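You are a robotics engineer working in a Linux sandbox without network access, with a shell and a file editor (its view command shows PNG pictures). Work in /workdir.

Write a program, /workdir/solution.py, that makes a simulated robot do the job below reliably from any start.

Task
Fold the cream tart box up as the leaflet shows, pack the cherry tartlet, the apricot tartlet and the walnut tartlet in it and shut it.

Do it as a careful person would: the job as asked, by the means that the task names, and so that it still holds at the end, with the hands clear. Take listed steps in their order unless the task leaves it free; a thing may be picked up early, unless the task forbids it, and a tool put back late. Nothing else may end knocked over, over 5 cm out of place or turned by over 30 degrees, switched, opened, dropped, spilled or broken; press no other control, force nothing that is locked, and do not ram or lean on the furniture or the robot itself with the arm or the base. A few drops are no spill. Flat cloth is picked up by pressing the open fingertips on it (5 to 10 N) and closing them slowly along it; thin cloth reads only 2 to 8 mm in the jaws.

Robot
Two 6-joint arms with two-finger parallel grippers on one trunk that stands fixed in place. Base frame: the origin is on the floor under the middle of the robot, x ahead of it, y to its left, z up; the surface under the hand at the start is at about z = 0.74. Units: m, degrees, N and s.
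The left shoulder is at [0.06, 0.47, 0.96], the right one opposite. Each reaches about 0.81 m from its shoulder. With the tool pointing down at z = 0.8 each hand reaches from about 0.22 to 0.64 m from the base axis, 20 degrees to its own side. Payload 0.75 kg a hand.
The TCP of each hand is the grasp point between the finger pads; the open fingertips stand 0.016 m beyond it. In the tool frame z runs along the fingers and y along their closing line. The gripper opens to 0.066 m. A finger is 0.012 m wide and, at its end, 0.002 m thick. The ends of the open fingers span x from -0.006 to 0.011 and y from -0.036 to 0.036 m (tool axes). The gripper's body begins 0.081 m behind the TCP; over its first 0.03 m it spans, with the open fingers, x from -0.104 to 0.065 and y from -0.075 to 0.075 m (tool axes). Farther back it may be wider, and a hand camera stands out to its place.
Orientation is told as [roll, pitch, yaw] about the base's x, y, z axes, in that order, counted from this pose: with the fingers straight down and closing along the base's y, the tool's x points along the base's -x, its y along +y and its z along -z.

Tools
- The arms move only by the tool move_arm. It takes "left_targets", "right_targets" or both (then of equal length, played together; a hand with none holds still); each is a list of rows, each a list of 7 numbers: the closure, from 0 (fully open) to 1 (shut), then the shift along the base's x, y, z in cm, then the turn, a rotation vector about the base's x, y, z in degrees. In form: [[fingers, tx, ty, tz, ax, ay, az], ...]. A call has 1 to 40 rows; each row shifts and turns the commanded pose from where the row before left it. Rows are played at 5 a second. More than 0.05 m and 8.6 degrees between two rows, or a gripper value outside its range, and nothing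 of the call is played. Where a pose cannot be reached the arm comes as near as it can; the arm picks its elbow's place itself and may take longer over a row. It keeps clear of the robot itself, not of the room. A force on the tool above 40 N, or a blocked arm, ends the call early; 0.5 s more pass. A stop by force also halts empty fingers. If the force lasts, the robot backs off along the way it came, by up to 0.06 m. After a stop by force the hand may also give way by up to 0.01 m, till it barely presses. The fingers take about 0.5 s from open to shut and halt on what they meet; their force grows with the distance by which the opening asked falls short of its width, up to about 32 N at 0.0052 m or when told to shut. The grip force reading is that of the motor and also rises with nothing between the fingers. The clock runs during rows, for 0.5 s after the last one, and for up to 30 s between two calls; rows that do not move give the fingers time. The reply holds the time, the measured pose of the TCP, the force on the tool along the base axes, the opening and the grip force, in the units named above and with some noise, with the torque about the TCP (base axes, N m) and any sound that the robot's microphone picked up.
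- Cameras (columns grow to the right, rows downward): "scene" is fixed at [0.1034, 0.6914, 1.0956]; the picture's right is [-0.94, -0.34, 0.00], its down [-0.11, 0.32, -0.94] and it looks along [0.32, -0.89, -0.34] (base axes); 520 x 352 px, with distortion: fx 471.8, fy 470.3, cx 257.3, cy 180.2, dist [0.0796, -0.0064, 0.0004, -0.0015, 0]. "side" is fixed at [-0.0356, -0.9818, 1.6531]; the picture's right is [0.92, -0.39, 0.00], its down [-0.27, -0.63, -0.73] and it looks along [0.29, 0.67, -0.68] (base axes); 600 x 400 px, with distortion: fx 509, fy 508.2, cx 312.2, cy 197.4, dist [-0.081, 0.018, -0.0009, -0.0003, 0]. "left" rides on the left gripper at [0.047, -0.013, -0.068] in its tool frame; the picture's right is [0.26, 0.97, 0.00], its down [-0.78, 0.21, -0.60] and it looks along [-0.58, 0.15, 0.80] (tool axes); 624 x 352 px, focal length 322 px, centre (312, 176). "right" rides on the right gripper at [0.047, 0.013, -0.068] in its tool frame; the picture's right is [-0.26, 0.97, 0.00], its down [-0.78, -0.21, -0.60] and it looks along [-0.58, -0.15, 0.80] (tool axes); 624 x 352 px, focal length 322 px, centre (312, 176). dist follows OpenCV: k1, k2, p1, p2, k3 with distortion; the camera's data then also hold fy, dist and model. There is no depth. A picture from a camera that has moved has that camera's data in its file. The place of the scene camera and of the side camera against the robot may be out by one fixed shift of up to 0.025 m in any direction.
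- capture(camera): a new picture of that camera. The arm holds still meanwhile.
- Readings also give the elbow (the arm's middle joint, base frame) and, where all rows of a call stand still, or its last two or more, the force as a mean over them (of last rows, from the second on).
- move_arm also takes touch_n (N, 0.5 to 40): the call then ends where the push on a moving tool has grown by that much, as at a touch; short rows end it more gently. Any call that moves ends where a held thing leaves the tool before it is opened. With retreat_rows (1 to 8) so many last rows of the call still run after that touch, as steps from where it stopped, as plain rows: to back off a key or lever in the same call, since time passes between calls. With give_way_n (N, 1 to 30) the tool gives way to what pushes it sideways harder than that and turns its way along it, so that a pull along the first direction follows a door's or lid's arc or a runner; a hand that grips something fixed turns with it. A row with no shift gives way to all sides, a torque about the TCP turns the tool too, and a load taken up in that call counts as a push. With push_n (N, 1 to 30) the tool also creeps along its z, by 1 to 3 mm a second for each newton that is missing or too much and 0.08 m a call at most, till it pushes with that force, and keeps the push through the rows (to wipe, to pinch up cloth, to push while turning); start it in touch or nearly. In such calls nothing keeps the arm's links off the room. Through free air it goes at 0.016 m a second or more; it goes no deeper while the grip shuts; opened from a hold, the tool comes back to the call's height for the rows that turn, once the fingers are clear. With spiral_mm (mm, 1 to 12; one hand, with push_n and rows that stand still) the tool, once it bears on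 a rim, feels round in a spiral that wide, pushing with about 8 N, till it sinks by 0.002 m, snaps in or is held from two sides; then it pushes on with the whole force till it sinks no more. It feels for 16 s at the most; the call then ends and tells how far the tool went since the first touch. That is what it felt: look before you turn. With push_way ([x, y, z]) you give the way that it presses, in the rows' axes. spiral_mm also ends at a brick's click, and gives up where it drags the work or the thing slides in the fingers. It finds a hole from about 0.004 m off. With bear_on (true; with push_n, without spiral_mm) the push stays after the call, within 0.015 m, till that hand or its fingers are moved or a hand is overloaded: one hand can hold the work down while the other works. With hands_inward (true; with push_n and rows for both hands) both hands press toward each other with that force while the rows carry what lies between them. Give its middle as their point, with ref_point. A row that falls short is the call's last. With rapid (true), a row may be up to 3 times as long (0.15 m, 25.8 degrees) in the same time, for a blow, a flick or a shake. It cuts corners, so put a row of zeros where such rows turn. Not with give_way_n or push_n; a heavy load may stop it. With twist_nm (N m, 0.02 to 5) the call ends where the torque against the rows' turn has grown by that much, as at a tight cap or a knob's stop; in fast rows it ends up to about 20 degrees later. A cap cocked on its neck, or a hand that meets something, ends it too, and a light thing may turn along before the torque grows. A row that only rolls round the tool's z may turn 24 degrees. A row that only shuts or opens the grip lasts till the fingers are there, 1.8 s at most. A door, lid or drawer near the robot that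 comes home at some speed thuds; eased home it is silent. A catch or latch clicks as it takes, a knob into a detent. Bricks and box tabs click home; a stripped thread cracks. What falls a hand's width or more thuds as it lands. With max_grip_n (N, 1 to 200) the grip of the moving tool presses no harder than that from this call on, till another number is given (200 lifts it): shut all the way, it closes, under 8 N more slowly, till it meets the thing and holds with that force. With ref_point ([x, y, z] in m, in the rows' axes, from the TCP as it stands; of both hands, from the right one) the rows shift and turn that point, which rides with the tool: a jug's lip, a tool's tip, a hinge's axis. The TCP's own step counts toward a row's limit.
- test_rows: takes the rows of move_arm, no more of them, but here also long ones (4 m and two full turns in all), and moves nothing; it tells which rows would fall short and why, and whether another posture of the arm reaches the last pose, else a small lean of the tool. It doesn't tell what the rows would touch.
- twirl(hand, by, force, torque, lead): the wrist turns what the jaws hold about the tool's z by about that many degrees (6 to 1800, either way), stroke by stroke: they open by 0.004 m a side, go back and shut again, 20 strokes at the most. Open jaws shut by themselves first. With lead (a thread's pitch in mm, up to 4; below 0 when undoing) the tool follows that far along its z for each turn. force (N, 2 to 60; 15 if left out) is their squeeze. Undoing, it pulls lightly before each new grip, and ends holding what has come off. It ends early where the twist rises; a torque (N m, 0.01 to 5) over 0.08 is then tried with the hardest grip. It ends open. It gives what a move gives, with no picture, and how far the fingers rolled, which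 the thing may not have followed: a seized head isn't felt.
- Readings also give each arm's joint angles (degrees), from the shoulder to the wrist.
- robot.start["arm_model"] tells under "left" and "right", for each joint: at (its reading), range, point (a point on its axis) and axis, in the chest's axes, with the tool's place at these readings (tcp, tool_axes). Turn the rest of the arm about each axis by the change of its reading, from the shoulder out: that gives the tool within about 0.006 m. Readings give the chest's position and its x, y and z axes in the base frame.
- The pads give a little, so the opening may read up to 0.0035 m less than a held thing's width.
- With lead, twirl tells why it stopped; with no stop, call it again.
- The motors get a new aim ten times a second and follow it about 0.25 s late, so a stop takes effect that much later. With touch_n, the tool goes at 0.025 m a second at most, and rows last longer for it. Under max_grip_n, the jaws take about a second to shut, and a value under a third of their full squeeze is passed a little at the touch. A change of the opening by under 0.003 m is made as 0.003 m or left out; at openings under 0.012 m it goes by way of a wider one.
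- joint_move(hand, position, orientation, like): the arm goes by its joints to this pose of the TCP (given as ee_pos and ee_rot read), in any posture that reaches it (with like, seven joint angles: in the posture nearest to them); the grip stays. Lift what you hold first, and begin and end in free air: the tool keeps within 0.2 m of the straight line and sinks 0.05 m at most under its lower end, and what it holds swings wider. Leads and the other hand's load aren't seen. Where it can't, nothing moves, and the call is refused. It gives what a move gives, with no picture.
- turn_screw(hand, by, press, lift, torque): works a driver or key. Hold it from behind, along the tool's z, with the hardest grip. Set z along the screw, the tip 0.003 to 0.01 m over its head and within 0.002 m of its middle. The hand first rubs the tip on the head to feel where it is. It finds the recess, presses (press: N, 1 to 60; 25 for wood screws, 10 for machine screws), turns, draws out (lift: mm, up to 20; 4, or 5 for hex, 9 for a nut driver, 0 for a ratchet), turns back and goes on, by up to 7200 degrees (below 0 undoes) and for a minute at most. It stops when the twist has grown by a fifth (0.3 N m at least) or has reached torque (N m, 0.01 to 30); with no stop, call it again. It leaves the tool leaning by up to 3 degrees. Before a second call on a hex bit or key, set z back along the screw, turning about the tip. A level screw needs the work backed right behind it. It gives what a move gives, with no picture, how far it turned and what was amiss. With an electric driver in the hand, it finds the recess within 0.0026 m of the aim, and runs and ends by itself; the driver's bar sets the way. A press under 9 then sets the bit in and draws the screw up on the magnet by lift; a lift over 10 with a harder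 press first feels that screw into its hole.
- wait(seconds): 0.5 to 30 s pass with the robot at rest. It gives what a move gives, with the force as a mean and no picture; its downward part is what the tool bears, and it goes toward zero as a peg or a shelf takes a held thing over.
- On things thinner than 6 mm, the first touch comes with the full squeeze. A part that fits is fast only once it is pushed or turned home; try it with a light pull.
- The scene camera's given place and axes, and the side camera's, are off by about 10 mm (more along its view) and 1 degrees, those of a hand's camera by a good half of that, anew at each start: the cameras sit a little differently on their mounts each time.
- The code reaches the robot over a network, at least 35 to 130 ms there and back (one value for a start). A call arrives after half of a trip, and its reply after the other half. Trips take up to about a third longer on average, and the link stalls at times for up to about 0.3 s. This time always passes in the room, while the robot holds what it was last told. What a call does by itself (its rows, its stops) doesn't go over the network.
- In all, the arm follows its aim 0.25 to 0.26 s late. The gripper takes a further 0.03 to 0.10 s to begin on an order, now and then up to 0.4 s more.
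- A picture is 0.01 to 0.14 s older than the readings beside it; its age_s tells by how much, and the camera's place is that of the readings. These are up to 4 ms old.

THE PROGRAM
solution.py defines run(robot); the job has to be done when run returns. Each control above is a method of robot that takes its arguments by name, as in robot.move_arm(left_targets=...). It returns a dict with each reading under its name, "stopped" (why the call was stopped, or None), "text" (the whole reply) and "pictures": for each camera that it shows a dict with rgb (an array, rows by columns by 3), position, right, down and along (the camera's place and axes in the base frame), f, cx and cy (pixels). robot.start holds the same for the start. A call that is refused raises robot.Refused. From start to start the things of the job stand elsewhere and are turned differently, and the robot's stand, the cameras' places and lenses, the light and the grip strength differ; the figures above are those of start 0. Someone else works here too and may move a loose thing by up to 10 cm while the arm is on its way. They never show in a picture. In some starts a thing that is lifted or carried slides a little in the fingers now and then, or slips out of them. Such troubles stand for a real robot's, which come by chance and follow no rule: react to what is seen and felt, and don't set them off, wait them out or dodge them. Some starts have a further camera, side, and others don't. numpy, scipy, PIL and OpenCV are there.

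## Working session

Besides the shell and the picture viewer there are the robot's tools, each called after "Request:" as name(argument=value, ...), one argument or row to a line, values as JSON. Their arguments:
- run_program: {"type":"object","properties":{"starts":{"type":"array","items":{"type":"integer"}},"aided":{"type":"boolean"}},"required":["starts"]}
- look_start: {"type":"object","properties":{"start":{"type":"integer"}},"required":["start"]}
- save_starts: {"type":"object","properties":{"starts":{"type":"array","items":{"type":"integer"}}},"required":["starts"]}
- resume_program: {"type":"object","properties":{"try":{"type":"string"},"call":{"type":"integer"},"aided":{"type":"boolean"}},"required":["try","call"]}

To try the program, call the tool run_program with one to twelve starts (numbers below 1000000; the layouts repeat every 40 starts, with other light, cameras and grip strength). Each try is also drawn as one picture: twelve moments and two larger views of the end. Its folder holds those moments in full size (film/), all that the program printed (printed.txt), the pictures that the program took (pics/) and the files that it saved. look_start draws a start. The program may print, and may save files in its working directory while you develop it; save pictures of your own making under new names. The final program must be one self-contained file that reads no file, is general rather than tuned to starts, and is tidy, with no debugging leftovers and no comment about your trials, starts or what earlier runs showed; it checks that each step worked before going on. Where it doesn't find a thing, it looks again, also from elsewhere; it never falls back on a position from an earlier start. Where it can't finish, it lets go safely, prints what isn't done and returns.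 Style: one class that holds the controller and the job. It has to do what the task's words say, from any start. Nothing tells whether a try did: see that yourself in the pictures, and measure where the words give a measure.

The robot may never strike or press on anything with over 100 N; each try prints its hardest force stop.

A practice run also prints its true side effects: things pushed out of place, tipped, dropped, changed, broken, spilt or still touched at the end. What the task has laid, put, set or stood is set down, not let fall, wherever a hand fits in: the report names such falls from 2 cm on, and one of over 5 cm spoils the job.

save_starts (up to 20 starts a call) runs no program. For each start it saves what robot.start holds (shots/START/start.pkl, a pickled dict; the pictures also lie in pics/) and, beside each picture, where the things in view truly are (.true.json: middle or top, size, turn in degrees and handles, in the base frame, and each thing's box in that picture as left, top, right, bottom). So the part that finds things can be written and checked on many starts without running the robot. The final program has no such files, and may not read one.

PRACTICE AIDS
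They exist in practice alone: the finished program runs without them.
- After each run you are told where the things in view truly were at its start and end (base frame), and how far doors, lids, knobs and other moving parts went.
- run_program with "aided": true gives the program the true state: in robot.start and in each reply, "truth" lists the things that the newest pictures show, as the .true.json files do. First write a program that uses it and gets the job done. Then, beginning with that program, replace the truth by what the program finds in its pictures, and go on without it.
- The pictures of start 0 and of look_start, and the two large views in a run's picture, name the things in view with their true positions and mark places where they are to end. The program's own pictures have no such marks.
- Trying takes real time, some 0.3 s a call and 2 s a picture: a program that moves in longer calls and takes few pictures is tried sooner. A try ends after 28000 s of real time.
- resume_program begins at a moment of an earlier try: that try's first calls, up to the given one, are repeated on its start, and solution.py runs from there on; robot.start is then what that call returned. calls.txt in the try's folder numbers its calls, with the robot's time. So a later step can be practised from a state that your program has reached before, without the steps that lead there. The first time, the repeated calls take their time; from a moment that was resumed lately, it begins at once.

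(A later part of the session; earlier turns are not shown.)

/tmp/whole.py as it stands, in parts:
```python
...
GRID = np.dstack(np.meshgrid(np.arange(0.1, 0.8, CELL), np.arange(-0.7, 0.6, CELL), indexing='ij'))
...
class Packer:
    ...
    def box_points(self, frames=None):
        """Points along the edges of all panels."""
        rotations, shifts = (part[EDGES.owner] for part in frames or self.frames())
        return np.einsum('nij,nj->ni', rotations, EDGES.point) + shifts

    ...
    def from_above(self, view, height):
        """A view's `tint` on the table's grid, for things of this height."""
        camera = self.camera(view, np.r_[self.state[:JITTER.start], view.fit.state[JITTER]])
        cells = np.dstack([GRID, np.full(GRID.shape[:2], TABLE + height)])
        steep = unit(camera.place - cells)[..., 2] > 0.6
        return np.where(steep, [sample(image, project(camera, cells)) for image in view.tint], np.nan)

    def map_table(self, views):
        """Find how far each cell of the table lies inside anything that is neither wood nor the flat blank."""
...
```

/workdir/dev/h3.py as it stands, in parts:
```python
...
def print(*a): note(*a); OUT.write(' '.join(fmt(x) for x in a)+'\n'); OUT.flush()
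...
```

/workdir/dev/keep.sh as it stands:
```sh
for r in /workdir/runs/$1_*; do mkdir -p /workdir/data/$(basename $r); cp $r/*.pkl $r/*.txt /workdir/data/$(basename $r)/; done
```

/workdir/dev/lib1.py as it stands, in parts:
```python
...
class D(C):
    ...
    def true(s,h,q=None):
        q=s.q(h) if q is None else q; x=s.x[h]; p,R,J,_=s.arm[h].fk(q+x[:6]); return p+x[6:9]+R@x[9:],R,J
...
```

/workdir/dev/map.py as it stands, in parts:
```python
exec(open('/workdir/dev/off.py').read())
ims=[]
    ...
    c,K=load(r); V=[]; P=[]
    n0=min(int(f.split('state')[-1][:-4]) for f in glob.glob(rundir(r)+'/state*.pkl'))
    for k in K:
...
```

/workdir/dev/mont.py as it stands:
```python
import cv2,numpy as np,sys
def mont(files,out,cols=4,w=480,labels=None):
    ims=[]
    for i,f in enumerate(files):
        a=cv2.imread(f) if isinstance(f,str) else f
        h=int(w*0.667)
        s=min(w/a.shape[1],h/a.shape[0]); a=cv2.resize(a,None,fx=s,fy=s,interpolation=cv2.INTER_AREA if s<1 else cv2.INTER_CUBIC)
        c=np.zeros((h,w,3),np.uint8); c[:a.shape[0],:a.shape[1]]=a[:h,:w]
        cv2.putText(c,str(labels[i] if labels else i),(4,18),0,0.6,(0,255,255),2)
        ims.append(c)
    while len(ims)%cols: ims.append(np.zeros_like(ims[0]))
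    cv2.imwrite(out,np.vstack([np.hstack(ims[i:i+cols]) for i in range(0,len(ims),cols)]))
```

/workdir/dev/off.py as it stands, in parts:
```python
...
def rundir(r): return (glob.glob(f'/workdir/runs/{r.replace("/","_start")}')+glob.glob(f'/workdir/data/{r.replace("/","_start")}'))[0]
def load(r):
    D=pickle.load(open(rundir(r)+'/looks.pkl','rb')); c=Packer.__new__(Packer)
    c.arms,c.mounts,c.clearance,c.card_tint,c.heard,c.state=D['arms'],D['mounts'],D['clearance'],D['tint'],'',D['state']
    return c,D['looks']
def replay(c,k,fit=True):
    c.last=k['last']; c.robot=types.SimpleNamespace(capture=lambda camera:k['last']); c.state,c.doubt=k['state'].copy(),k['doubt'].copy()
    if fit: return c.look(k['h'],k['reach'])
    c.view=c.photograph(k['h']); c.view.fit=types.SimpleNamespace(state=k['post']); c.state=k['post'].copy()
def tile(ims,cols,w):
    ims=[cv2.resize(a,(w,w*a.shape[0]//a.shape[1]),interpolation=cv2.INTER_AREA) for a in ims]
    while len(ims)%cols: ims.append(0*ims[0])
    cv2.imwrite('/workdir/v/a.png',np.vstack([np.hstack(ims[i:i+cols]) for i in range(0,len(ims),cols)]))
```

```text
truly, parts that move: cream tart box right side turns from 90 (shut) to 0 (open) degrees: 0 at the start, 0 to 0 on the way, 0 at the end; cream tart box right back ear turns from 90 (shut) to 0 (open) degrees: 0 at the start, 0 to 0 on the way, 0 at the end; cream tart box right front ear turns from 90 (shut) to 0 (open) degrees: -0 at the start, -0 to -0 on the way, -0 at the end; cream tart box back wall turns from 90 (shut) to 0 (open) degrees: -0 at the start, -0 to -0 on the way, -0 at the end; cream tart box front wall turns from 90 (shut) to 0 (open) degrees: -0 at the start, -0 to -0 on the way, -0 at the end; cream tart box wall top turns from 90 (shut) to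 0 (open) degrees: -0 at the start, -0 to -0 on the way, -0 at the end; cream tart box inner wall turns from 90 (shut) to 0 (open) degrees: 0 at the start, 0 to 0 on the way, 0 at the end; cream tart box right lid wing turns from 90 (shut) to 0 (open) degrees: 0 at the start, 0 to 0 on the way, 0 at the end

start 31: the program ran to its end; ended at 51 s after 17 calls; force stops 0; side effects: none; picture: runs/072_start31/film.png
truly, at the start (base frame, m): cream tart box middle [0.357, -0.037, 0.741], turned -164.0 degrees; cherry tartlet middle [0.27, 0.222, 0.754], turned -12.0 degrees; cream tart box inside top [0.358, -0.038, 0.743], turned -164.0 degrees; apricot tartlet middle [0.291, 0.302, 0.754], turned 28.0 degrees; walnut tartlet middle [0.312, 0.381, 0.754], turned 68.0 degrees; cream tart box right side middle [0.24, -0.071, 0.741], turned to 0.0 degrees (shut 90.0, open 0.0); cream tart box front wall middle [0.324, 0.075, 0.741], turned to -0.0 degrees (shut 90.0, open 0.0); cream tart box right front ear middle [0.207, 0.042, 0.741], turned to -0.0 degrees (shut 90.0, open 0.0); cream tart box wall top middle [0.317, 0.103, 0.741], turned to -0.0 degrees (shut 90.0, open 0.0); black baking tray middle [0.291, 0.302, 0.746], turned -12.0 degrees; cream tart box inner wall middle [0.309, 0.129, 0.741], turned to 0.0 degrees (shut 90.0, open 0.0); cream tart box back wall middle [0.39, -0.149, 0.741], turned to -0.0 degrees (shut 90.0, open 0.0); cream tart box right back ear middle [0.272, -0.183, 0.741], turned to 0.0 degrees (shut 90.0, open 0.0); cream tart box left side middle [0.475, -0.002, 0.741], turned to 0.0 degrees (shut 90.0, open 0.0); cream tart box left front ear middle [0.442, 0.11, 0.741], turned to -0.0 degrees (shut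 90.0, open 0.0); cream tart box left back ear middle [0.508, -0.114, 0.741], turned to 0.0 degrees (shut 90.0, open 0.0)
truly, at the end (base frame, m): cream tart box middle [0.357, -0.037, 0.741], turned -164.0 degrees; cherry tartlet middle [0.27, 0.222, 0.754], turned -12.0 degrees; cream tart box inside top [0.358, -0.038, 0.743], turned -164.0 degrees; apricot tartlet middle [0.291, 0.302, 0.754], turned 28.0 degrees; walnut tartlet middle [0.312, 0.381, 0.754], turned 68.0 degrees; black baking tray middle [0.291, 0.302, 0.746], turned -12.0 degrees; cream tart box right lid wing middle [0.314, -0.291, 0.741], turned to 0.0 degrees (shut 90.0, open 0.0); cream tart box right back ear middle [0.272, -0.183, 0.741], turned to 0.0 degrees (shut 90.0, open 0.0); cream tart box lid middle [0.422, -0.256, 0.741], turned to 0.0 degrees (shut 90.0, open 0.0); cream tart box lid flap middle [0.452, -0.358, 0.741], turned to 0.0 degrees (shut 90.0, open 0.0); cream tart box back wall middle [0.39, -0.149, 0.741], turned to -0.0 degrees (shut 90.0, open 0.0); cream tart box inner wall middle [0.309, 0.129, 0.741], turned to 0.0 degrees (shut 90.0, open 0.0); cream tart box wall top middle [0.317, 0.103, 0.741], turned to -0.0 degrees (shut 90.0, open 0.0); cream tart box front wall middle [0.324, 0.075, 0.741], turned to -0.0 degrees (shut 90.0, open 0.0); cream tart box right side middle [0.24, -0.071, 0.741], turned to 0.0 degrees (shut 90.0, open 0.0); cream tart box left front ear middle [0.442, 0.11, 0.741], turned to -0.0 degrees (shut 90.0, open 0.0)
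truly, parts that move: cream tart box right side turns from 90 (shut) to 0 (open) degrees: 0 at the start, 0 to 0 on the way, 0 at the end; cream tart box front wall turns from 90 (shut) to 0 (open) degrees: -0 at the start, -0 to -0 on the way, -0 at the end; cream tart box right front ear turns from 90 (shut) to 0 (open) degrees: -0 at the start, -0 to -0 on the way, -0 at the end; cream tart box wall top turns from 90 (shut) to 0 (open) degrees: -0 at the start, -0 to -0 on the way, -0 at the end; cream tart box inner wall turns from 90 (shut) to 0 (open) degrees: 0 at the start, 0 to 0 on the way, 0 at the end; cream tart box back wall turns from 90 (shut) to 0 (open) degrees: -0 at the start, -0 to -0 on the way, -0 at the end; cream tart box right back ear turns from 90 (shut) to 0 (open) degrees: 0 at the start, 0 to 0 on the way, 0 at the end; cream tart box left side turns from 90 (shut) to 0 (open) degrees: 0 at the start, 0 to 0 on the way, 0 at the end

start 22: the program ran to its end; ended at 48 s after 19 calls; force stops 0; side effects: none; picture: runs/072_start22/film.png
truly, at the start (base frame, m): cream tart box middle [0.463, -0.11, 0.741], turned 178.0 degrees; cherry tartlet middle [0.349, 0.32, 0.754], turned -147.0 degrees; cream tart box inside top [0.463, -0.111, 0.743], turned 178.0 degrees; apricot tartlet middle [0.39, 0.249, 0.754], turned -107.0 degrees; walnut tartlet middle [0.432, 0.178, 0.754], turned -67.0 degrees; cream tart box right front ear middle [0.344, 0.011, 0.741], turned to -0.0 degrees (shut 90.0, open 0.0); cream tart box right side middle [0.34, -0.106, 0.741], turned to 0.0 degrees (shut 90.0, open 0.0); cream tart box front wall middle [0.466, 0.007, 0.741], turned to -0.0 degrees (shut 90.0, open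 0.0); cream tart box wall top middle [0.467, 0.036, 0.741], turned to -0.0 degrees (shut 90.0, open 0.0); cream tart box inner wall middle [0.468, 0.063, 0.741], turned to 0.0 degrees (shut 90.0, open 0.0); cream tart box right back ear middle [0.337, -0.222, 0.741], turned to 0.0 degrees (shut 90.0, open 0.0); cream tart box back wall middle [0.46, -0.226, 0.741], turned to -0.0 degrees (shut 90.0, open 0.0); black baking tray middle [0.39, 0.249, 0.746], turned -147.0 degrees; cream tart box left front ear middle [0.589, 0.004, 0.741], turned to -0.0 degrees (shut 90.0, open 0.0); cream tart box left side middle [0.586, -0.113, 0.741], turned to 0.0 degrees (shut 90.0, open 0.0); cream tart box left back ear middle [0.582, -0.229, 0.741], turned to 0.0 degrees (shut 90.0, open 0.0)
truly, at the end (base frame, m): cream tart box middle [0.463, -0.11, 0.741], turned 178.0 degrees; cherry tartlet middle [0.349, 0.32, 0.754], turned -147.0 degrees; cream tart box inside top [0.463, -0.111, 0.743], turned 178.0 degrees; apricot tartlet middle [0.39, 0.249, 0.754], turned -107.0 degrees; walnut tartlet middle [0.432, 0.178, 0.754], turned -67.0 degrees; cream tart box right lid wing middle [0.344, -0.338, 0.741], turned to 0.0 degrees (shut 90.0, open 0.0); cream tart box right back ear middle [0.337, -0.222, 0.741], turned to 0.0 degrees (shut 90.0, open 0.0); black baking tray middle [0.39, 0.249, 0.746], turned -147.0 degrees; cream tart box lid middle [0.456, -0.338, 0.741], turned to 0.0 degrees (shut 90.0, open 0.0); cream tart box back wall middle [0.46, -0.226, 0.741], turned to -0.0 degrees (shut 90.0, open 0.0); cream tart box right side middle [0.34, -0.106, 0.741], turned to 0.0 degrees (shut 90.0, open 0.0); cream tart box lid flap middle [0.453, -0.445, 0.741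], turned to 0.0 degrees (shut 90.0, open 0.0); cream tart box left lid wing middle [0.569, -0.344, 0.741], turned to 0.0 degrees (shut 90.0, open 0.0); cream tart box inner wall middle [0.468, 0.063, 0.741], turned to 0.0 degrees (shut 90.0, open 0.0); cream tart box right front ear middle [0.344, 0.011, 0.741], turned to -0.0 degrees (shut 90.0, open 0.0); cream tart box left back ear middle [0.582, -0.229, 0.741], turned to 0.0 degrees (shut 90.0, open 0.0)
truly, parts that move: cream tart box right front ear turns from 90 (shut) to 0 (open) degrees: -0 at the start, -0 to -0 on the way, -0 at the end; cream tart box right side turns from 90 (shut) to 0 (open) degrees: 0 at the start, 0 to 0 on the way, 0 at the end; cream tart box front wall turns from 90 (shut) to 0 (open) degrees: -0 at the start, -0 to -0 on the way, -0 at the end; cream tart box wall top turns from 90 (shut) to 0 (open) degrees: -0 at the start, -0 to -0 on the way, -0 at the end; cream tart box inner wall turns from 90 (shut) to 0 (open) degrees: 0 at the start, 0 to 0 on the way, 0 at the end; cream tart box right back ear turns from 90 (shut) to 0 (open) degrees: 0 at the start, 0 to 0 on the way, 0 at the end; cream tart box back wall turns from 90 (shut) to 0 (open) degrees: -0 at the start, -0 to -0 on the way, -0 at the end; cream tart box left front ear turns from 90 (shut) to 0 (open) degrees: -0 at the start, -0 to -0 on the way, -0 at the end

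start 12: the program ran to its end; ended at 35 s after 17 calls; force stops 0; side effects: none; picture: runs/072_start12/film.png
truly, at the start (base frame, m): cream tart box middle [0.355, -0.055, 0.741], turned 176.0 degrees; cherry tartlet middle [0.289, 0.297, 0.754], turned -106.0 degrees; cream tart box inside top [0.355, -0.057, 0.743], turned 176.0 degrees; apricot tartlet middle [0.367, 0.271, 0.754], turned -66.0 degrees; walnut tartlet middle [0.445, 0.245, 0.754], turned -26.0 degrees; black baking tray middle [0.367, 0.271, 0.746], turned -106.0 degrees; cream tart box right side middle [0.233, -0.048, 0.741], turned to 0.0 degrees (shut 90.0, open 0.0); cream tart box right front ear middle [0.24, 0.07, 0.741], turned to -0.0 degrees (shut 90.0, open 0.0); cream tart box front wall middle [0.362, 0.061, 0.741], turned to -0.0 degrees (shut 90.0, open 0.0); cream tart box wall top middle [0.364, 0.09, 0.741], turned to -0.0 degrees (shut 90.0, open 0.0); cream tart box inner wall middle [0.366, 0.117, 0.741], turned to 0.0 degrees (shut 90.0, open 0.0); cream tart box right back ear middle [0.226, -0.164, 0.741], turned to 0.0 degrees (shut 90.0, open 0.0); cream tart box back wall middle [0.348, -0.172, 0.741], turned to -0.0 degrees (shut 90.0, open 0.0); cream tart box left side middle [0.478, -0.063, 0.741], turned to 0.0 degrees (shut 90.0, open 0.0); cream tart box left front ear middle [0.485, 0.054, 0.741], turned to -0.0 degrees (shut 90.0, open 0.0); cream tart box left back ear middle [0.47, -0.179, 0.741], turned to 0.0 degrees (shut 90.0, open 0.0)
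truly, at the end (base frame, m): cream tart box middle [0.355, -0.055, 0.741], turned 176.0 degrees; cherry tartlet middle [0.289, 0.297, 0.754], turned -106.0 degrees; cream tart box inside top [0.355, -0.057, 0.743], turned 176.0 degrees; apricot tartlet middle [0.367, 0.271, 0.754], turned -66.0 degrees; walnut tartlet middle [0.445, 0.245, 0.754], turned -26.0 degrees; cream tart box lid middle [0.341, -0.283, 0.741], turned to 0.0 degrees (shut 90.0, open 0.0); black baking tray middle [0.367, 0.271, 0.746], turned -106.0 degrees; cream tart box right lid wing middle [0.229, -0.279, 0.741], turned to 0.0 degrees (shut 90.0, open 0.0); cream tart box lid flap middle [0.335, -0.39, 0.741], turned to 0.0 degrees (shut 90.0, open 0.0); cream tart box back wall middle [0.348, -0.172, 0.741], turned to -0.0 degrees (shut 90.0, open 0.0); cream tart box left lid wing middle [0.453, -0.293, 0.741], turned to 0.0 degrees (shut 90.0, open 0.0); cream tart box right back ear middle [0.226, -0.164, 0.741], turned to 0.0 degrees (shut 90.0, open 0.0); cream tart box inner wall middle [0.366, 0.117, 0.741], turned to 0.0 degrees (shut 90.0, open 0.0); cream tart box left back ear middle [0.47, -0.179, 0.741], turned to 0.0 degrees (shut 90.0, open 0.0); cream tart box wall top middle [0.364, 0.09, 0.741], turned to -0.0 degrees (shut 90.0, open 0.0); cream tart box right front ear middle [0.24, 0.07, 0.741], turned to -0.0 degrees (shut 90.0, open 0.0)
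truly, parts that move: cream tart box right side turns from 90 (shut) to 0 (open) degrees: 0 at the start, 0 to 0 on the way, 0 at the end; cream tart box right front ear turns from 90 (shut) to 0 (open) degrees: -0 at the start, -0 to -0 on the way, -0 at the end; cream tart box front wall turns from 90 (shut) to 0 (open) degrees: -0 at the start, -0 to -0 on the way, -0 at the end; cream tart box wall top turns from 90 (shut) to 0 (open) degrees: -0 at the start, -0 to -0 on the way, -0 at the end; cream tart box inner wall turns from 90 (shut) to 0 (open) degrees: 0 at the start, 0 to 0 on the way, 0 at the end; cream tart box right back ear turns from 90 (shut) to 0 (open) degrees: 0 at the start, 0 to 0 on the way, 0 at the end; cream tart box back wall turns from 90 (shut) to 0 (open) degrees: -0 at the start, -0 to -0 on the way, -0 at the end; cream tart box left side turns from 90 (shut) to 0 (open) degrees: 0 at the start, 0 to 0 on the way, 0 at the end

start 39: the program ran to its end; ended at 34 s after 17 calls; force stops 0; side effects: none; picture: runs/072_start39/film.png
truly, at the start (base frame, m): cream tart box middle [0.352, -0.115, 0.741], turned 166.0 degrees; cherry tartlet middle [0.428, 0.165, 0.754], turned -90.0 degrees; cream tart box inside top [0.352, -0.117, 0.743], turned 166.0 degrees; apricot tartlet middle [0.51, 0.161, 0.754], turned -50.0 degrees; walnut tartlet middle [0.592, 0.156, 0.754], turned -10.0 degrees; cream tart box back wall middle [0.324, -0.228, 0.741], turned to -0.0 degrees (shut 90.0, open 0.0); cream tart box right side middle [0.233, -0.085, 0.741], turned to 0.0 degrees (shut 90.0, open 0.0); cream tart box right back ear middle [0.205, -0.198, 0.741], turned to 0.0 degrees (shut 90.0, open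 0.0); cream tart box right front ear middle [0.262, 0.029, 0.741], turned to -0.0 degrees (shut 90.0, open 0.0); cream tart box left side middle [0.471, -0.145, 0.741], turned to 0.0 degrees (shut 90.0, open 0.0); cream tart box left back ear middle [0.443, -0.257, 0.741], turned to 0.0 degrees (shut 90.0, open 0.0); cream tart box front wall middle [0.38, -0.002, 0.741], turned to -0.0 degrees (shut 90.0, open 0.0); cream tart box inner wall middle [0.394, 0.053, 0.741], turned to -0.0 degrees (shut 90.0, open 0.0); cream tart box lid middle [0.297, -0.337, 0.741], turned to 0.0 degrees (shut 90.0, open 0.0); cream tart box wall top middle [0.387, 0.026, 0.741], turned to -0.0 degrees (shut 90.0, open 0.0); cream tart box right lid wing middle [0.187, -0.313, 0.741], turned to 0.0 degrees (shut 90.0, open 0.0)
truly, at the end (base frame, m): cream tart box middle [0.352, -0.115, 0.741], turned 166.0 degrees; cherry tartlet middle [0.428, 0.165, 0.754], turned -90.0 degrees; cream tart box inside top [0.352, -0.117, 0.743], turned 166.0 degrees; apricot tartlet middle [0.51, 0.161, 0.754], turned -50.0 degrees; walnut tartlet middle [0.592, 0.156, 0.754], turned -10.0 degrees; cream tart box lid middle [0.297, -0.337, 0.741], turned to 0.0 degrees (shut 90.0, open 0.0); cream tart box back wall middle [0.324, -0.228, 0.741], turned to -0.0 degrees (shut 90.0, open 0.0); cream tart box right lid wing middle [0.187, -0.313, 0.741], turned to 0.0 degrees (shut 90.0, open 0.0); cream tart box left lid wing middle [0.406, -0.367, 0.741], turned to 0.0 degrees (shut 90.0, open 0.0); cream tart box right back ear middle [0.205, -0.198, 0.741], turned to 0.0 degrees (shut 90.0, open 0.0); cream tart box left back ear middle [0.443, -0.257, 0.741], turned to 0.0 degrees (shut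 90.0, open 0.0); cream tart box lid flap middle [0.271, -0.44, 0.741], turned to 0.0 degrees (shut 90.0, open 0.0); cream tart box right side middle [0.233, -0.085, 0.741], turned to 0.0 degrees (shut 90.0, open 0.0); cream tart box left side middle [0.471, -0.145, 0.741], turned to 0.0 degrees (shut 90.0, open 0.0); black baking tray middle [0.51, 0.161, 0.746], turned -90.0 degrees; cream tart box inner wall middle [0.394, 0.053, 0.741], turned to -0.0 degrees (shut 90.0, open 0.0)
truly, parts that move: cream tart box back wall turns from 90 (shut) to 0 (open) degrees: -0 at the start, -0 to -0 on the way, -0 at the end; cream tart box right side turns from 90 (shut) to 0 (open) degrees: 0 at the start, 0 to 0 on the way, 0 at the end; cream tart box right back ear turns from 90 (shut) to 0 (open) degrees: 0 at the start, 0 to 0 on the way, 0 at the end; cream tart box right front ear turns from 90 (shut) to 0 (open) degrees: -0 at the start, -0 to -0 on the way, -0 at the end; cream tart box left side turns from 90 (shut) to 0 (open) degrees: 0 at the start, 0 to 0 on the way, 0 at the end; cream tart box left back ear turns from 90 (shut) to 0 (open) degrees: 0 at the start, 0 to 0 on the way, 0 at the end; cream tart box front wall turns from 90 (shut) to 0 (open) degrees: -0 at the start, -0 to -0 on the way, -0 at the end; cream tart box inner wall turns from 90 (shut) to 0 (open) degrees: -0 at the start, -0 to -0 on the way, -0 at the end

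start 4: the program ran to its end; ended at 36 s after 17 calls; force stops 0; side effects: none; picture: runs/072_start4/film.png
truly, at the start (base frame, m): cream tart box middle [0.335, -0.226, 0.741], turned -178.0 degrees; cherry tartlet middle [0.405, 0.057, 0.754], turned -30.0 degrees; cream tart box inside top [0.335, -0.228, 0.743], turned -178.0 degrees; apricot tartlet middle [0.449, 0.126, 0.754], turned 10.0 degrees; walnut tartlet middle [0.493, 0.196, 0.754], turned 50.0 degrees; black baking tray middle [0.449, 0.126, 0.746], turned -30.0 degrees; cream tart box inner wall middle [0.329, -0.053, 0.741], turned to 0.0 degrees (shut 90.0, open 0.0); cream tart box front wall middle [0.331, -0.109, 0.741], turned to -0.0 degrees (shut 90.0, open 0.0); cream tart box wall top middle [0.33, -0.081, 0.741], turned to -0.0 degrees (shut 90.0, open 0.0); cream tart box right front ear middle [0.208, -0.113, 0.741], turned to -0.0 degrees (shut 90.0, open 0.0); cream tart box right side middle [0.212, -0.23, 0.741], turned to 0.0 degrees (shut 90.0, open 0.0); cream tart box left front ear middle [0.453, -0.105, 0.741], turned to -0.0 degrees (shut 90.0, open 0.0); cream tart box left side middle [0.457, -0.222, 0.741], turned to 0.0 degrees (shut 90.0, open 0.0); cream tart box back wall middle [0.339, -0.343, 0.741], turned to -0.0 degrees (shut 90.0, open 0.0); cream tart box right back ear middle [0.216, -0.346, 0.741], turned to 0.0 degrees (shut 90.0, open 0.0); cream tart box left back ear middle [0.461, -0.338, 0.741], turned to 0.0 degrees (shut 90.0, open 0.0)
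truly, at the end (base frame, m): cream tart box middle [0.335, -0.226, 0.741], turned -178.0 degrees; cherry tartlet middle [0.405, 0.057, 0.754], turned -30.0 degrees; cream tart box inside top [0.335, -0.228, 0.743], turned -178.0 degrees; apricot tartlet middle [0.449, 0.126, 0.754], turned 10.0 degrees; walnut tartlet middle [0.493, 0.196, 0.754], turned 50.0 degrees; cream tart box back wall middle [0.339, -0.343, 0.741], turned to -0.0 degrees (shut 90.0, open 0.0); cream tart box right back ear middle [0.216, -0.346, 0.741], turned to 0.0 degrees (shut 90.0, open 0.0); cream tart box right side middle [0.212, -0.23, 0.741], turned to 0.0 degrees (shut 90.0, open 0.0); cream tart box lid middle [0.342, -0.454, 0.741], turned to 0.0 degrees (shut 90.0, open 0.0); cream tart box left back ear middle [0.461, -0.338, 0.741], turned to 0.0 degrees (shut 90.0, open 0.0); cream tart box left side middle [0.457, -0.222, 0.741], turned to 0.0 degrees (shut 90.0, open 0.0); cream tart box right lid wing middle [0.23, -0.461, 0.741], turned to 0.0 degrees (shut 90.0, open 0.0); cream tart box front wall middle [0.331, -0.109, 0.741], turned to -0.0 degrees (shut 90.0, open 0.0); cream tart box right front ear middle [0.208, -0.113, 0.741], turned to -0.0 degrees (shut 90.0, open 0.0); cream tart box left lid wing middle [0.455, -0.454, 0.741], turned to 0.0 degrees (shut 90.0, open 0.0); cream tart box wall top middle [0.33, -0.081, 0.741], turned to -0.0 degrees (shut 90.0, open 0.0)
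truly, parts that move: cream tart box inner wall turns from 90 (shut) to 0 (open) degrees: 0 at the start, 0 to 0 on the way, 0 at the end; cream tart box front wall turns from 90 (shut) to 0 (open) degrees: -0 at the start, -0 to -0 on the way, -0 at the end; cream tart box wall top turns from 90 (shut) to 0 (open) degrees: -0 at the start, -0 to -0 on the way, -0 at the end; cream tart box right front ear turns from 90 (shut) to 0 (open) degrees: -0 at the start, -0 to -0 on the way, -0 at the end; cream tart box right side turns from 90 (shut) to 0 (open) degrees: 0 at the start, 0 to 0 on the way, 0 at the end; cream tart box left front ear turns from 90 (shut) to 0 (open) degrees: -0 at the start, -0 to -0 on the way, -0 at the end; cream tart box left side turns from 90 (shut) to 0 (open) degrees: 0 at the start, 0 to 0 on the way, 0 at the end; cream tart box back wall turns from 90 (shut) to 0 (open) degrees: -0 at the start, -0 to -0 on the way, -0 at the end

start 30: the program ran to its end; ended at 38 s after 19 calls; force stops 0; side effects: none; picture: runs/072_start30/film.png
truly, at the start (base frame, m): cream tart box middle [0.39, -0.19, 0.741], turned -180.0 degrees; cherry tartlet middle [0.412, 0.078, 0.754], turned -19.0 degrees; cream tart box inside top [0.39, -0.192, 0.743], turned -180.0 degrees; apricot tartlet middle [0.443, 0.154, 0.754], turned 21.0 degrees; walnut tartlet middle [0.474, 0.23, 0.754], turned 61.0 degrees; cream tart box front wall middle [0.39, -0.073, 0.741], turned to -0.0 degrees (shut 90.0, open 0.0); cream tart box right front ear middle [0.268, -0.073, 0.741], turned to -0.0 degrees (shut 90.0, open 0.0); cream tart box right side middle [0.267, -0.19, 0.741], turned to 0.0 degrees (shut 90.0, open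 0.0); cream tart box wall top middle [0.39, -0.045, 0.741], turned to -0.0 degrees (shut 90.0, open 0.0); cream tart box inner wall middle [0.39, -0.017, 0.741], turned to 0.0 degrees (shut 90.0, open 0.0); black baking tray middle [0.443, 0.154, 0.746], turned -19.0 degrees; cream tart box right back ear middle [0.268, -0.306, 0.741], turned to 0.0 degrees (shut 90.0, open 0.0); cream tart box back wall middle [0.39, -0.307, 0.741], turned to -0.0 degrees (shut 90.0, open 0.0); cream tart box left front ear middle [0.513, -0.073, 0.741], turned to -0.0 degrees (shut 90.0, open 0.0); cream tart box left side middle [0.513, -0.19, 0.741], turned to 0.0 degrees (shut 90.0, open 0.0); cream tart box left back ear middle [0.513, -0.306, 0.741], turned to 0.0 degrees (shut 90.0, open 0.0)
truly, at the end (base frame, m): cream tart box middle [0.39, -0.19, 0.741], turned -180.0 degrees; cherry tartlet middle [0.412, 0.078, 0.754], turned -19.0 degrees; cream tart box inside top [0.39, -0.192, 0.743], turned -180.0 degrees; apricot tartlet middle [0.443, 0.154, 0.754], turned 21.0 degrees; walnut tartlet middle [0.474, 0.23, 0.754], turned 61.0 degrees; cream tart box right back ear middle [0.268, -0.306, 0.741], turned to 0.0 degrees (shut 90.0, open 0.0); cream tart box back wall middle [0.39, -0.307, 0.741], turned to -0.0 degrees (shut 90.0, open 0.0); cream tart box right side middle [0.267, -0.19, 0.741], turned to 0.0 degrees (shut 90.0, open 0.0); cream tart box right lid wing middle [0.278, -0.422, 0.741], turned to 0.0 degrees (shut 90.0, open 0.0); cream tart box lid middle [0.39, -0.418, 0.741], turned to 0.0 degrees (shut 90.0, open 0.0); black baking tray middle [0.443, 0.154, 0.746], turned -19.0 degrees; cream tart box left back ear middle [0.513, -0.306, 0.741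], turned to 0.0 degrees (shut 90.0, open 0.0); cream tart box right front ear middle [0.268, -0.073, 0.741], turned to -0.0 degrees (shut 90.0, open 0.0); cream tart box left side middle [0.513, -0.19, 0.741], turned to 0.0 degrees (shut 90.0, open 0.0); cream tart box left lid wing middle [0.503, -0.422, 0.741], turned to 0.0 degrees (shut 90.0, open 0.0); cream tart box front wall middle [0.39, -0.073, 0.741], turned to -0.0 degrees (shut 90.0, open 0.0)
truly, parts that move: cream tart box front wall turns from 90 (shut) to 0 (open) degrees: -0 at the start, -0 to -0 on the way, -0 at the end; cream tart box right front ear turns from 90 (shut) to 0 (open) degrees: -0 at the start, -0 to -0 on the way, -0 at the end; cream tart box right side turns from 90 (shut) to 0 (open) degrees: 0 at the start, 0 to 0 on the way, 0 at the end; cream tart box wall top turns from 90 (shut) to 0 (open) degrees: -0 at the start, -0 to -0 on the way, -0 at the end; cream tart box inner wall turns from 90 (shut) to 0 (open) degrees: 0 at the start, 0 to 0 on the way, 0 at the end; cream tart box right back ear turns from 90 (shut) to 0 (open) degrees: 0 at the start, 0 to 0 on the way, 0 at the end; cream tart box back wall turns from 90 (shut) to 0 (open) degrees: -0 at the start, -0 to -0 on the way, -0 at the end; cream tart box left front ear turns from 90 (shut) to 0 (open) degrees: -0 at the start, -0 to -0 on the way, -0 at the end

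start 20: the program ran to its end; ended at 37 s after 17 calls; force stops 0; side effects: none; picture: runs/072_start20/film.png
truly, at the start (base frame, m): cream tart box middle [0.331, -0.157, 0.741], turned 168.0 degrees; cherry tartlet middle [0.291, 0.174, 0.754], turned -115.0 degrees; cream tart box inside top [0.331, -0.159, 0.743], turned 168.0 degrees; apricot tartlet middle [0.364, 0.136, 0.754], turned -75.0 degrees; walnut tartlet middle [0.436, 0.097, 0.754], turned -35.0 degrees; cream tart box left side middle [0.451, -0.183, 0.741], turned to 0.0 degrees (shut 90.0, open 0.0); cream tart box back wall middle [0.306, -0.271, 0.741], turned to -0.0 degrees (shut 90.0, open 0.0); black baking tray middle [0.364, 0.136, 0.746], turned -115.0 degrees; cream tart box left back ear middle [0.426, -0.297, 0.741], turned to 0.0 degrees (shut 90.0, open 0.0); cream tart box front wall middle [0.356, -0.043, 0.741], turned to -0.0 degrees (shut 90.0, open 0.0); cream tart box left front ear middle [0.476, -0.068, 0.741], turned to -0.0 degrees (shut 90.0, open 0.0); cream tart box right side middle [0.211, -0.131, 0.741], turned to 0.0 degrees (shut 90.0, open 0.0); cream tart box inner wall middle [0.368, 0.012, 0.741], turned to 0.0 degrees (shut 90.0, open 0.0); cream tart box wall top middle [0.362, -0.015, 0.741], turned to -0.0 degrees (shut 90.0, open 0.0); cream tart box right back ear middle [0.187, -0.245, 0.741], turned to 0.0 degrees (shut 90.0, open 0.0); tart box leaflet middle [0.654, -0.265, 0.873], turned -84.0 degrees
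truly, at the end (base frame, m): cream tart box middle [0.331, -0.157, 0.741], turned 168.0 degrees; cherry tartlet middle [0.291, 0.174, 0.754], turned -115.0 degrees; cream tart box inside top [0.331, -0.159, 0.743], turned 168.0 degrees; apricot tartlet middle [0.364, 0.136, 0.754], turned -75.0 degrees; walnut tartlet middle [0.436, 0.097, 0.754], turned -35.0 degrees; cream tart box back wall middle [0.306, -0.271, 0.741], turned to -0.0 degrees (shut 90.0, open 0.0); cream tart box lid middle [0.282, -0.38, 0.741], turned to 0.0 degrees (shut 90.0, open 0.0); cream tart box right back ear middle [0.187, -0.245, 0.741], turned to 0.0 degrees (shut 90.0, open 0.0); cream tart box left back ear middle [0.426, -0.297, 0.741], turned to 0.0 degrees (shut 90.0, open 0.0); cream tart box right lid wing middle [0.172, -0.359, 0.741], turned to 0.0 degrees (shut 90.0, open 0.0); cream tart box left lid wing middle [0.392, -0.407, 0.741], turned to 0.0 degrees (shut 90.0, open 0.0); black baking tray middle [0.364, 0.136, 0.746], turned -115.0 degrees; cream tart box right side middle [0.211, -0.131, 0.741], turned to 0.0 degrees (shut 90.0, open 0.0); cream tart box left side middle [0.451, -0.183, 0.741], turned to 0.0 degrees (shut 90.0, open 0.0); cream tart box lid flap middle [0.26, -0.485, 0.741], turned to 0.0 degrees (shut 90.0, open 0.0); cream tart box front wall middle [0.356, -0.043, 0.741], turned to -0.0 degrees (shut 90.0, open 0.0)
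truly, parts that move: cream tart box left side turns from 90 (shut) to 0 (open) degrees: 0 at the start, 0 to 0 on the way, 0 at the end; cream tart box back wall turns from 90 (shut) to 0 (open) degrees: -0 at the start, -0 to -0 on the way, -0 at the end; cream tart box left back ear turns from 90 (shut) to 0 (open) degrees: 0 at the start, 0 to 0 on the way, 0 at the end; cream tart box front wall turns from 90 (shut) to 0 (open) degrees: -0 at the start, -0 to -0 on the way, -0 at the end; cream tart box left front ear turns from 90 (shut) to 0 (open) degrees: -0 at the start, -0 to -0 on the way, -0 at the end; cream tart box right side turns from 90 (shut) to 0 (open) degrees: 0 at the start, 0 to 0 on the way, 0 at the end; cream tart box inner wall turns from 90 (shut) to 0 (open) degrees: 0 at the start, 0 to 0 on the way, 0 at the end; cream tart box wall top turns from 90 (shut) to 0 (open) degrees: -0 at the start, -0 to -0 on the way, -0 at the end
```

```bash
cd /workdir; sh dev/keep.sh 072; cat runs/072_*/out.txt | cut -c1-70; cat > /tmp/t.py <<'E'
exec(open('/workdir/dev/off.py').read())
import warnings; warnings.simplefilter('ignore')
ims=[]
for r in ['072/%d'%n for n in (15,2,27,31,22,12,39,4,30,20)]+['071/14','071/3']:
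    c,K=load(r); V=[]
    n0=min(int(f.split('state')[-1][:-4]) for f in glob.glob(rundir(r)+'/state*.pkl'))
    for k in K:
        if k['n']<=n0: replay(c,k,False); V.append(c.view)
    c.map_table(V); M=np.array([c.from_above(v,0.003)-c.card_tint[v.hand] for v in V])
    st=np.abs(np.nanmedian(M[:,:,6:]-M[:,:,:-6],axis=(0,3))).sum(0); st2=np.nanmedian(np.abs(M[:,:,6:]-M[:,:,:-6]).sum(1),axis=(0,2)); xs=GRID[3:-3,0,0]
    lim=c.box_points()[:,0].min()
    print(r,'blank',lim.round(3),'edge',[xs[(st2>t)&(xs<lim)].max(initial=0).round(3) for t in (0.15,0.2,0.3)],(100*np.nan_to_num(st2[20:110:4])).astype(int))
    w=np.nanmedian(M[:,0],0); im=cv2.cvtColor(np.uint8(np.clip(np.nan_to_num(110+200*w),0,255)),cv2.COLOR_GRAY2BGR); im[c.clearance<0,2]=255
    cv2.putText(im,r,(5,20),0,0.7,(0,255,255),2); ims.append(im)
tile(ims,4,390)
E
python3 /tmp/t.py; grep -h -o '"name": "tart box leaflet"[^}]*' shots/*/pics/*.true.json | head -2; python3 - <<'E'
import json,glob
L=json.load(open('/workdir/dev/lay.json'))
for n in range(40):
    for g in glob.glob(f'/workdir/shots/{n}/pics/*.true.json'):
        d=json.load(open(g)); d=d if isinstance(d,list) else d.get('things',d)
        for t in d:
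            if 'leaflet' in t['name']: L[str(n)]['leaflet']=[*t['centre'][:2],t['yaw']]; last=t
print(sum('leaflet' in v for v in L.values()),last); json.dump(L,open('/workdir/dev/lay.json','w'))
E
```

```text
S0 @17 t35 [355 -55 -4] err[-5 -2 0] 
S0 @17 t38 [470 -164 -13] err[-7 5 0] 
S0 @17 t34 [457 -129 -28] err[1 -4 0] 
S0 @17 t37 [331 -157 -12] err[-7 -3 -1] 
9 LOOK r BAD 45/45 [5.3 -5.9 -1] 
S0 @19 t48 [463 -110 -2] err[-2 3 0] 
9 LOOK r BAD 45/45 [-8.6 3.9 0.4] 
S0 @19 t41 [469 -57 0] err[-3 -2 0] fs=0(+3)
9 LOOK r BAD 44/44 [-1.7 -3.1 -0.3] 
S0 @19 t38 [390 -190 0] err[-4 -1 0] fs=0(+3)
S0 @17 t50 [357 -37 16] err[-1 1 1] 
S0 @17 t34 [352 -115 -14] err[0 3 0] 
S0 @17 t36 [335 -226 2] err[-1 1 0] 
072/15 blank 0.267 edge [np.float64(0.266), np.float64(0.266), np.float64(0.266)] [  3  62  56  38   5   6   6 124   4   6   9   7   5   7   7  49  82  17   7   8  13   6   6]
072/2 blank 0.202 edge [np.float64(0.0), np.float64(0.0), np.float64(0.0)] [ 0  0  0  5  4  6  6  5 16  7 40 53 11  3  4  4  8  5  3  6  2  3  4]
072/27 blank 0.317 edge [np.float64(0.316), np.float64(0.236), np.float64(0.236)] [ 7 92 42 40 32  5  8  6  7  9 68 64  7  9  8  4  5  5  5  5  6 11 24]
072/31 blank 0.18 edge [np.float64(0.174), np.float64(0.172), np.float64(0.17)] [29  7 94 56  9 11 12  9 10 16 17  7  4  5  5  6  5  5  4  4  4  3  3]
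072/22 blank 0.311 edge [np.float64(0.31), np.float64(0.308), np.float64(0.238)] [  2 101  80  19  14  11   8   8  19  12  41  56  10  11   9   4   5   6   5   5  17  18  14]
072/12 blank 0.196 edge [np.float64(0.172), np.float64(0.166), np.float64(0.164)] [  4 115 124  19   9   7   8  17   7  12   9   6   6   9   5   3   2   2   2   2   2   2   2]
072/39 blank 0.15 edge [np.float64(0.114), np.float64(0.112), np.float64(0.0)] [  4  22 123  34  46  52  17  10   9   4   4   3   3   3   3   3   3   3   3   2   2   2   2]
072/4 blank 0.183 edge [np.float64(0.182), np.float64(0.176), np.float64(0.174)] [ 11   8 100  51  18  13   7  13  12   6   6   7  12   4   3   3   2   2   2   2   3   3   3]
072/30 blank 0.238 edge [np.float64(0.236), np.float64(0.236), np.float64(0.236)] [  5 120  86  35 101  23  11  17   6   7   7  24  79   5   2   2   3  10   5   6   2   2   1]
072/20 blank 0.129 edge [np.float64(0.116), np.float64(0.114), np.float64(0.0)] [  6 106  70  30  14   7   9  12   7   8   4   4   3   3   3   2   3   3   2   2   3   2   2]
071/14 blank 0.294 edge [np.float64(0.236), np.float64(0.234), np.float64(0.23)] [ 72 111   6  18  23   6   8   5   7  17  47  21  10   9  14   4   4   7   7   9   6  11   5]
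071/3 blank 0.258 edge [np.float64(0.256), np.float64(0.24), np.float64(0.236)] [ 4 16 93 26  9 19  8  5  6  6 36 44 16  9 14  6  6  7  5  7  3  4  4]
"name": "tart box leaflet", "centre": [0.632, -0.087, 0.873], "size": [0.42, 0.193, 0.265], "yaw": -94.0, "tilt": 0, "foot_top_z": [0.74, 1.005], "box": [0, 167, 252, 352]
"name": "tart box leaflet", "centre": [0.632, -0.087, 0.873], "size": [0.42, 0.193, 0.265], "yaw": -94.0, "tilt": 0, "foot_top_z": [0.74, 1.005], "box": [201, 175, 529, 352]
3 {'name': 'tart box leaflet', 'centre': [0.646, -0.131, 0.873], 'size': [0.42, 0.193, 0.265], 'yaw': -83.0, 'tilt': 0, 'foot_top_z': [0.74, 1.005], 'box': [0, 155, 200, 352]}
```

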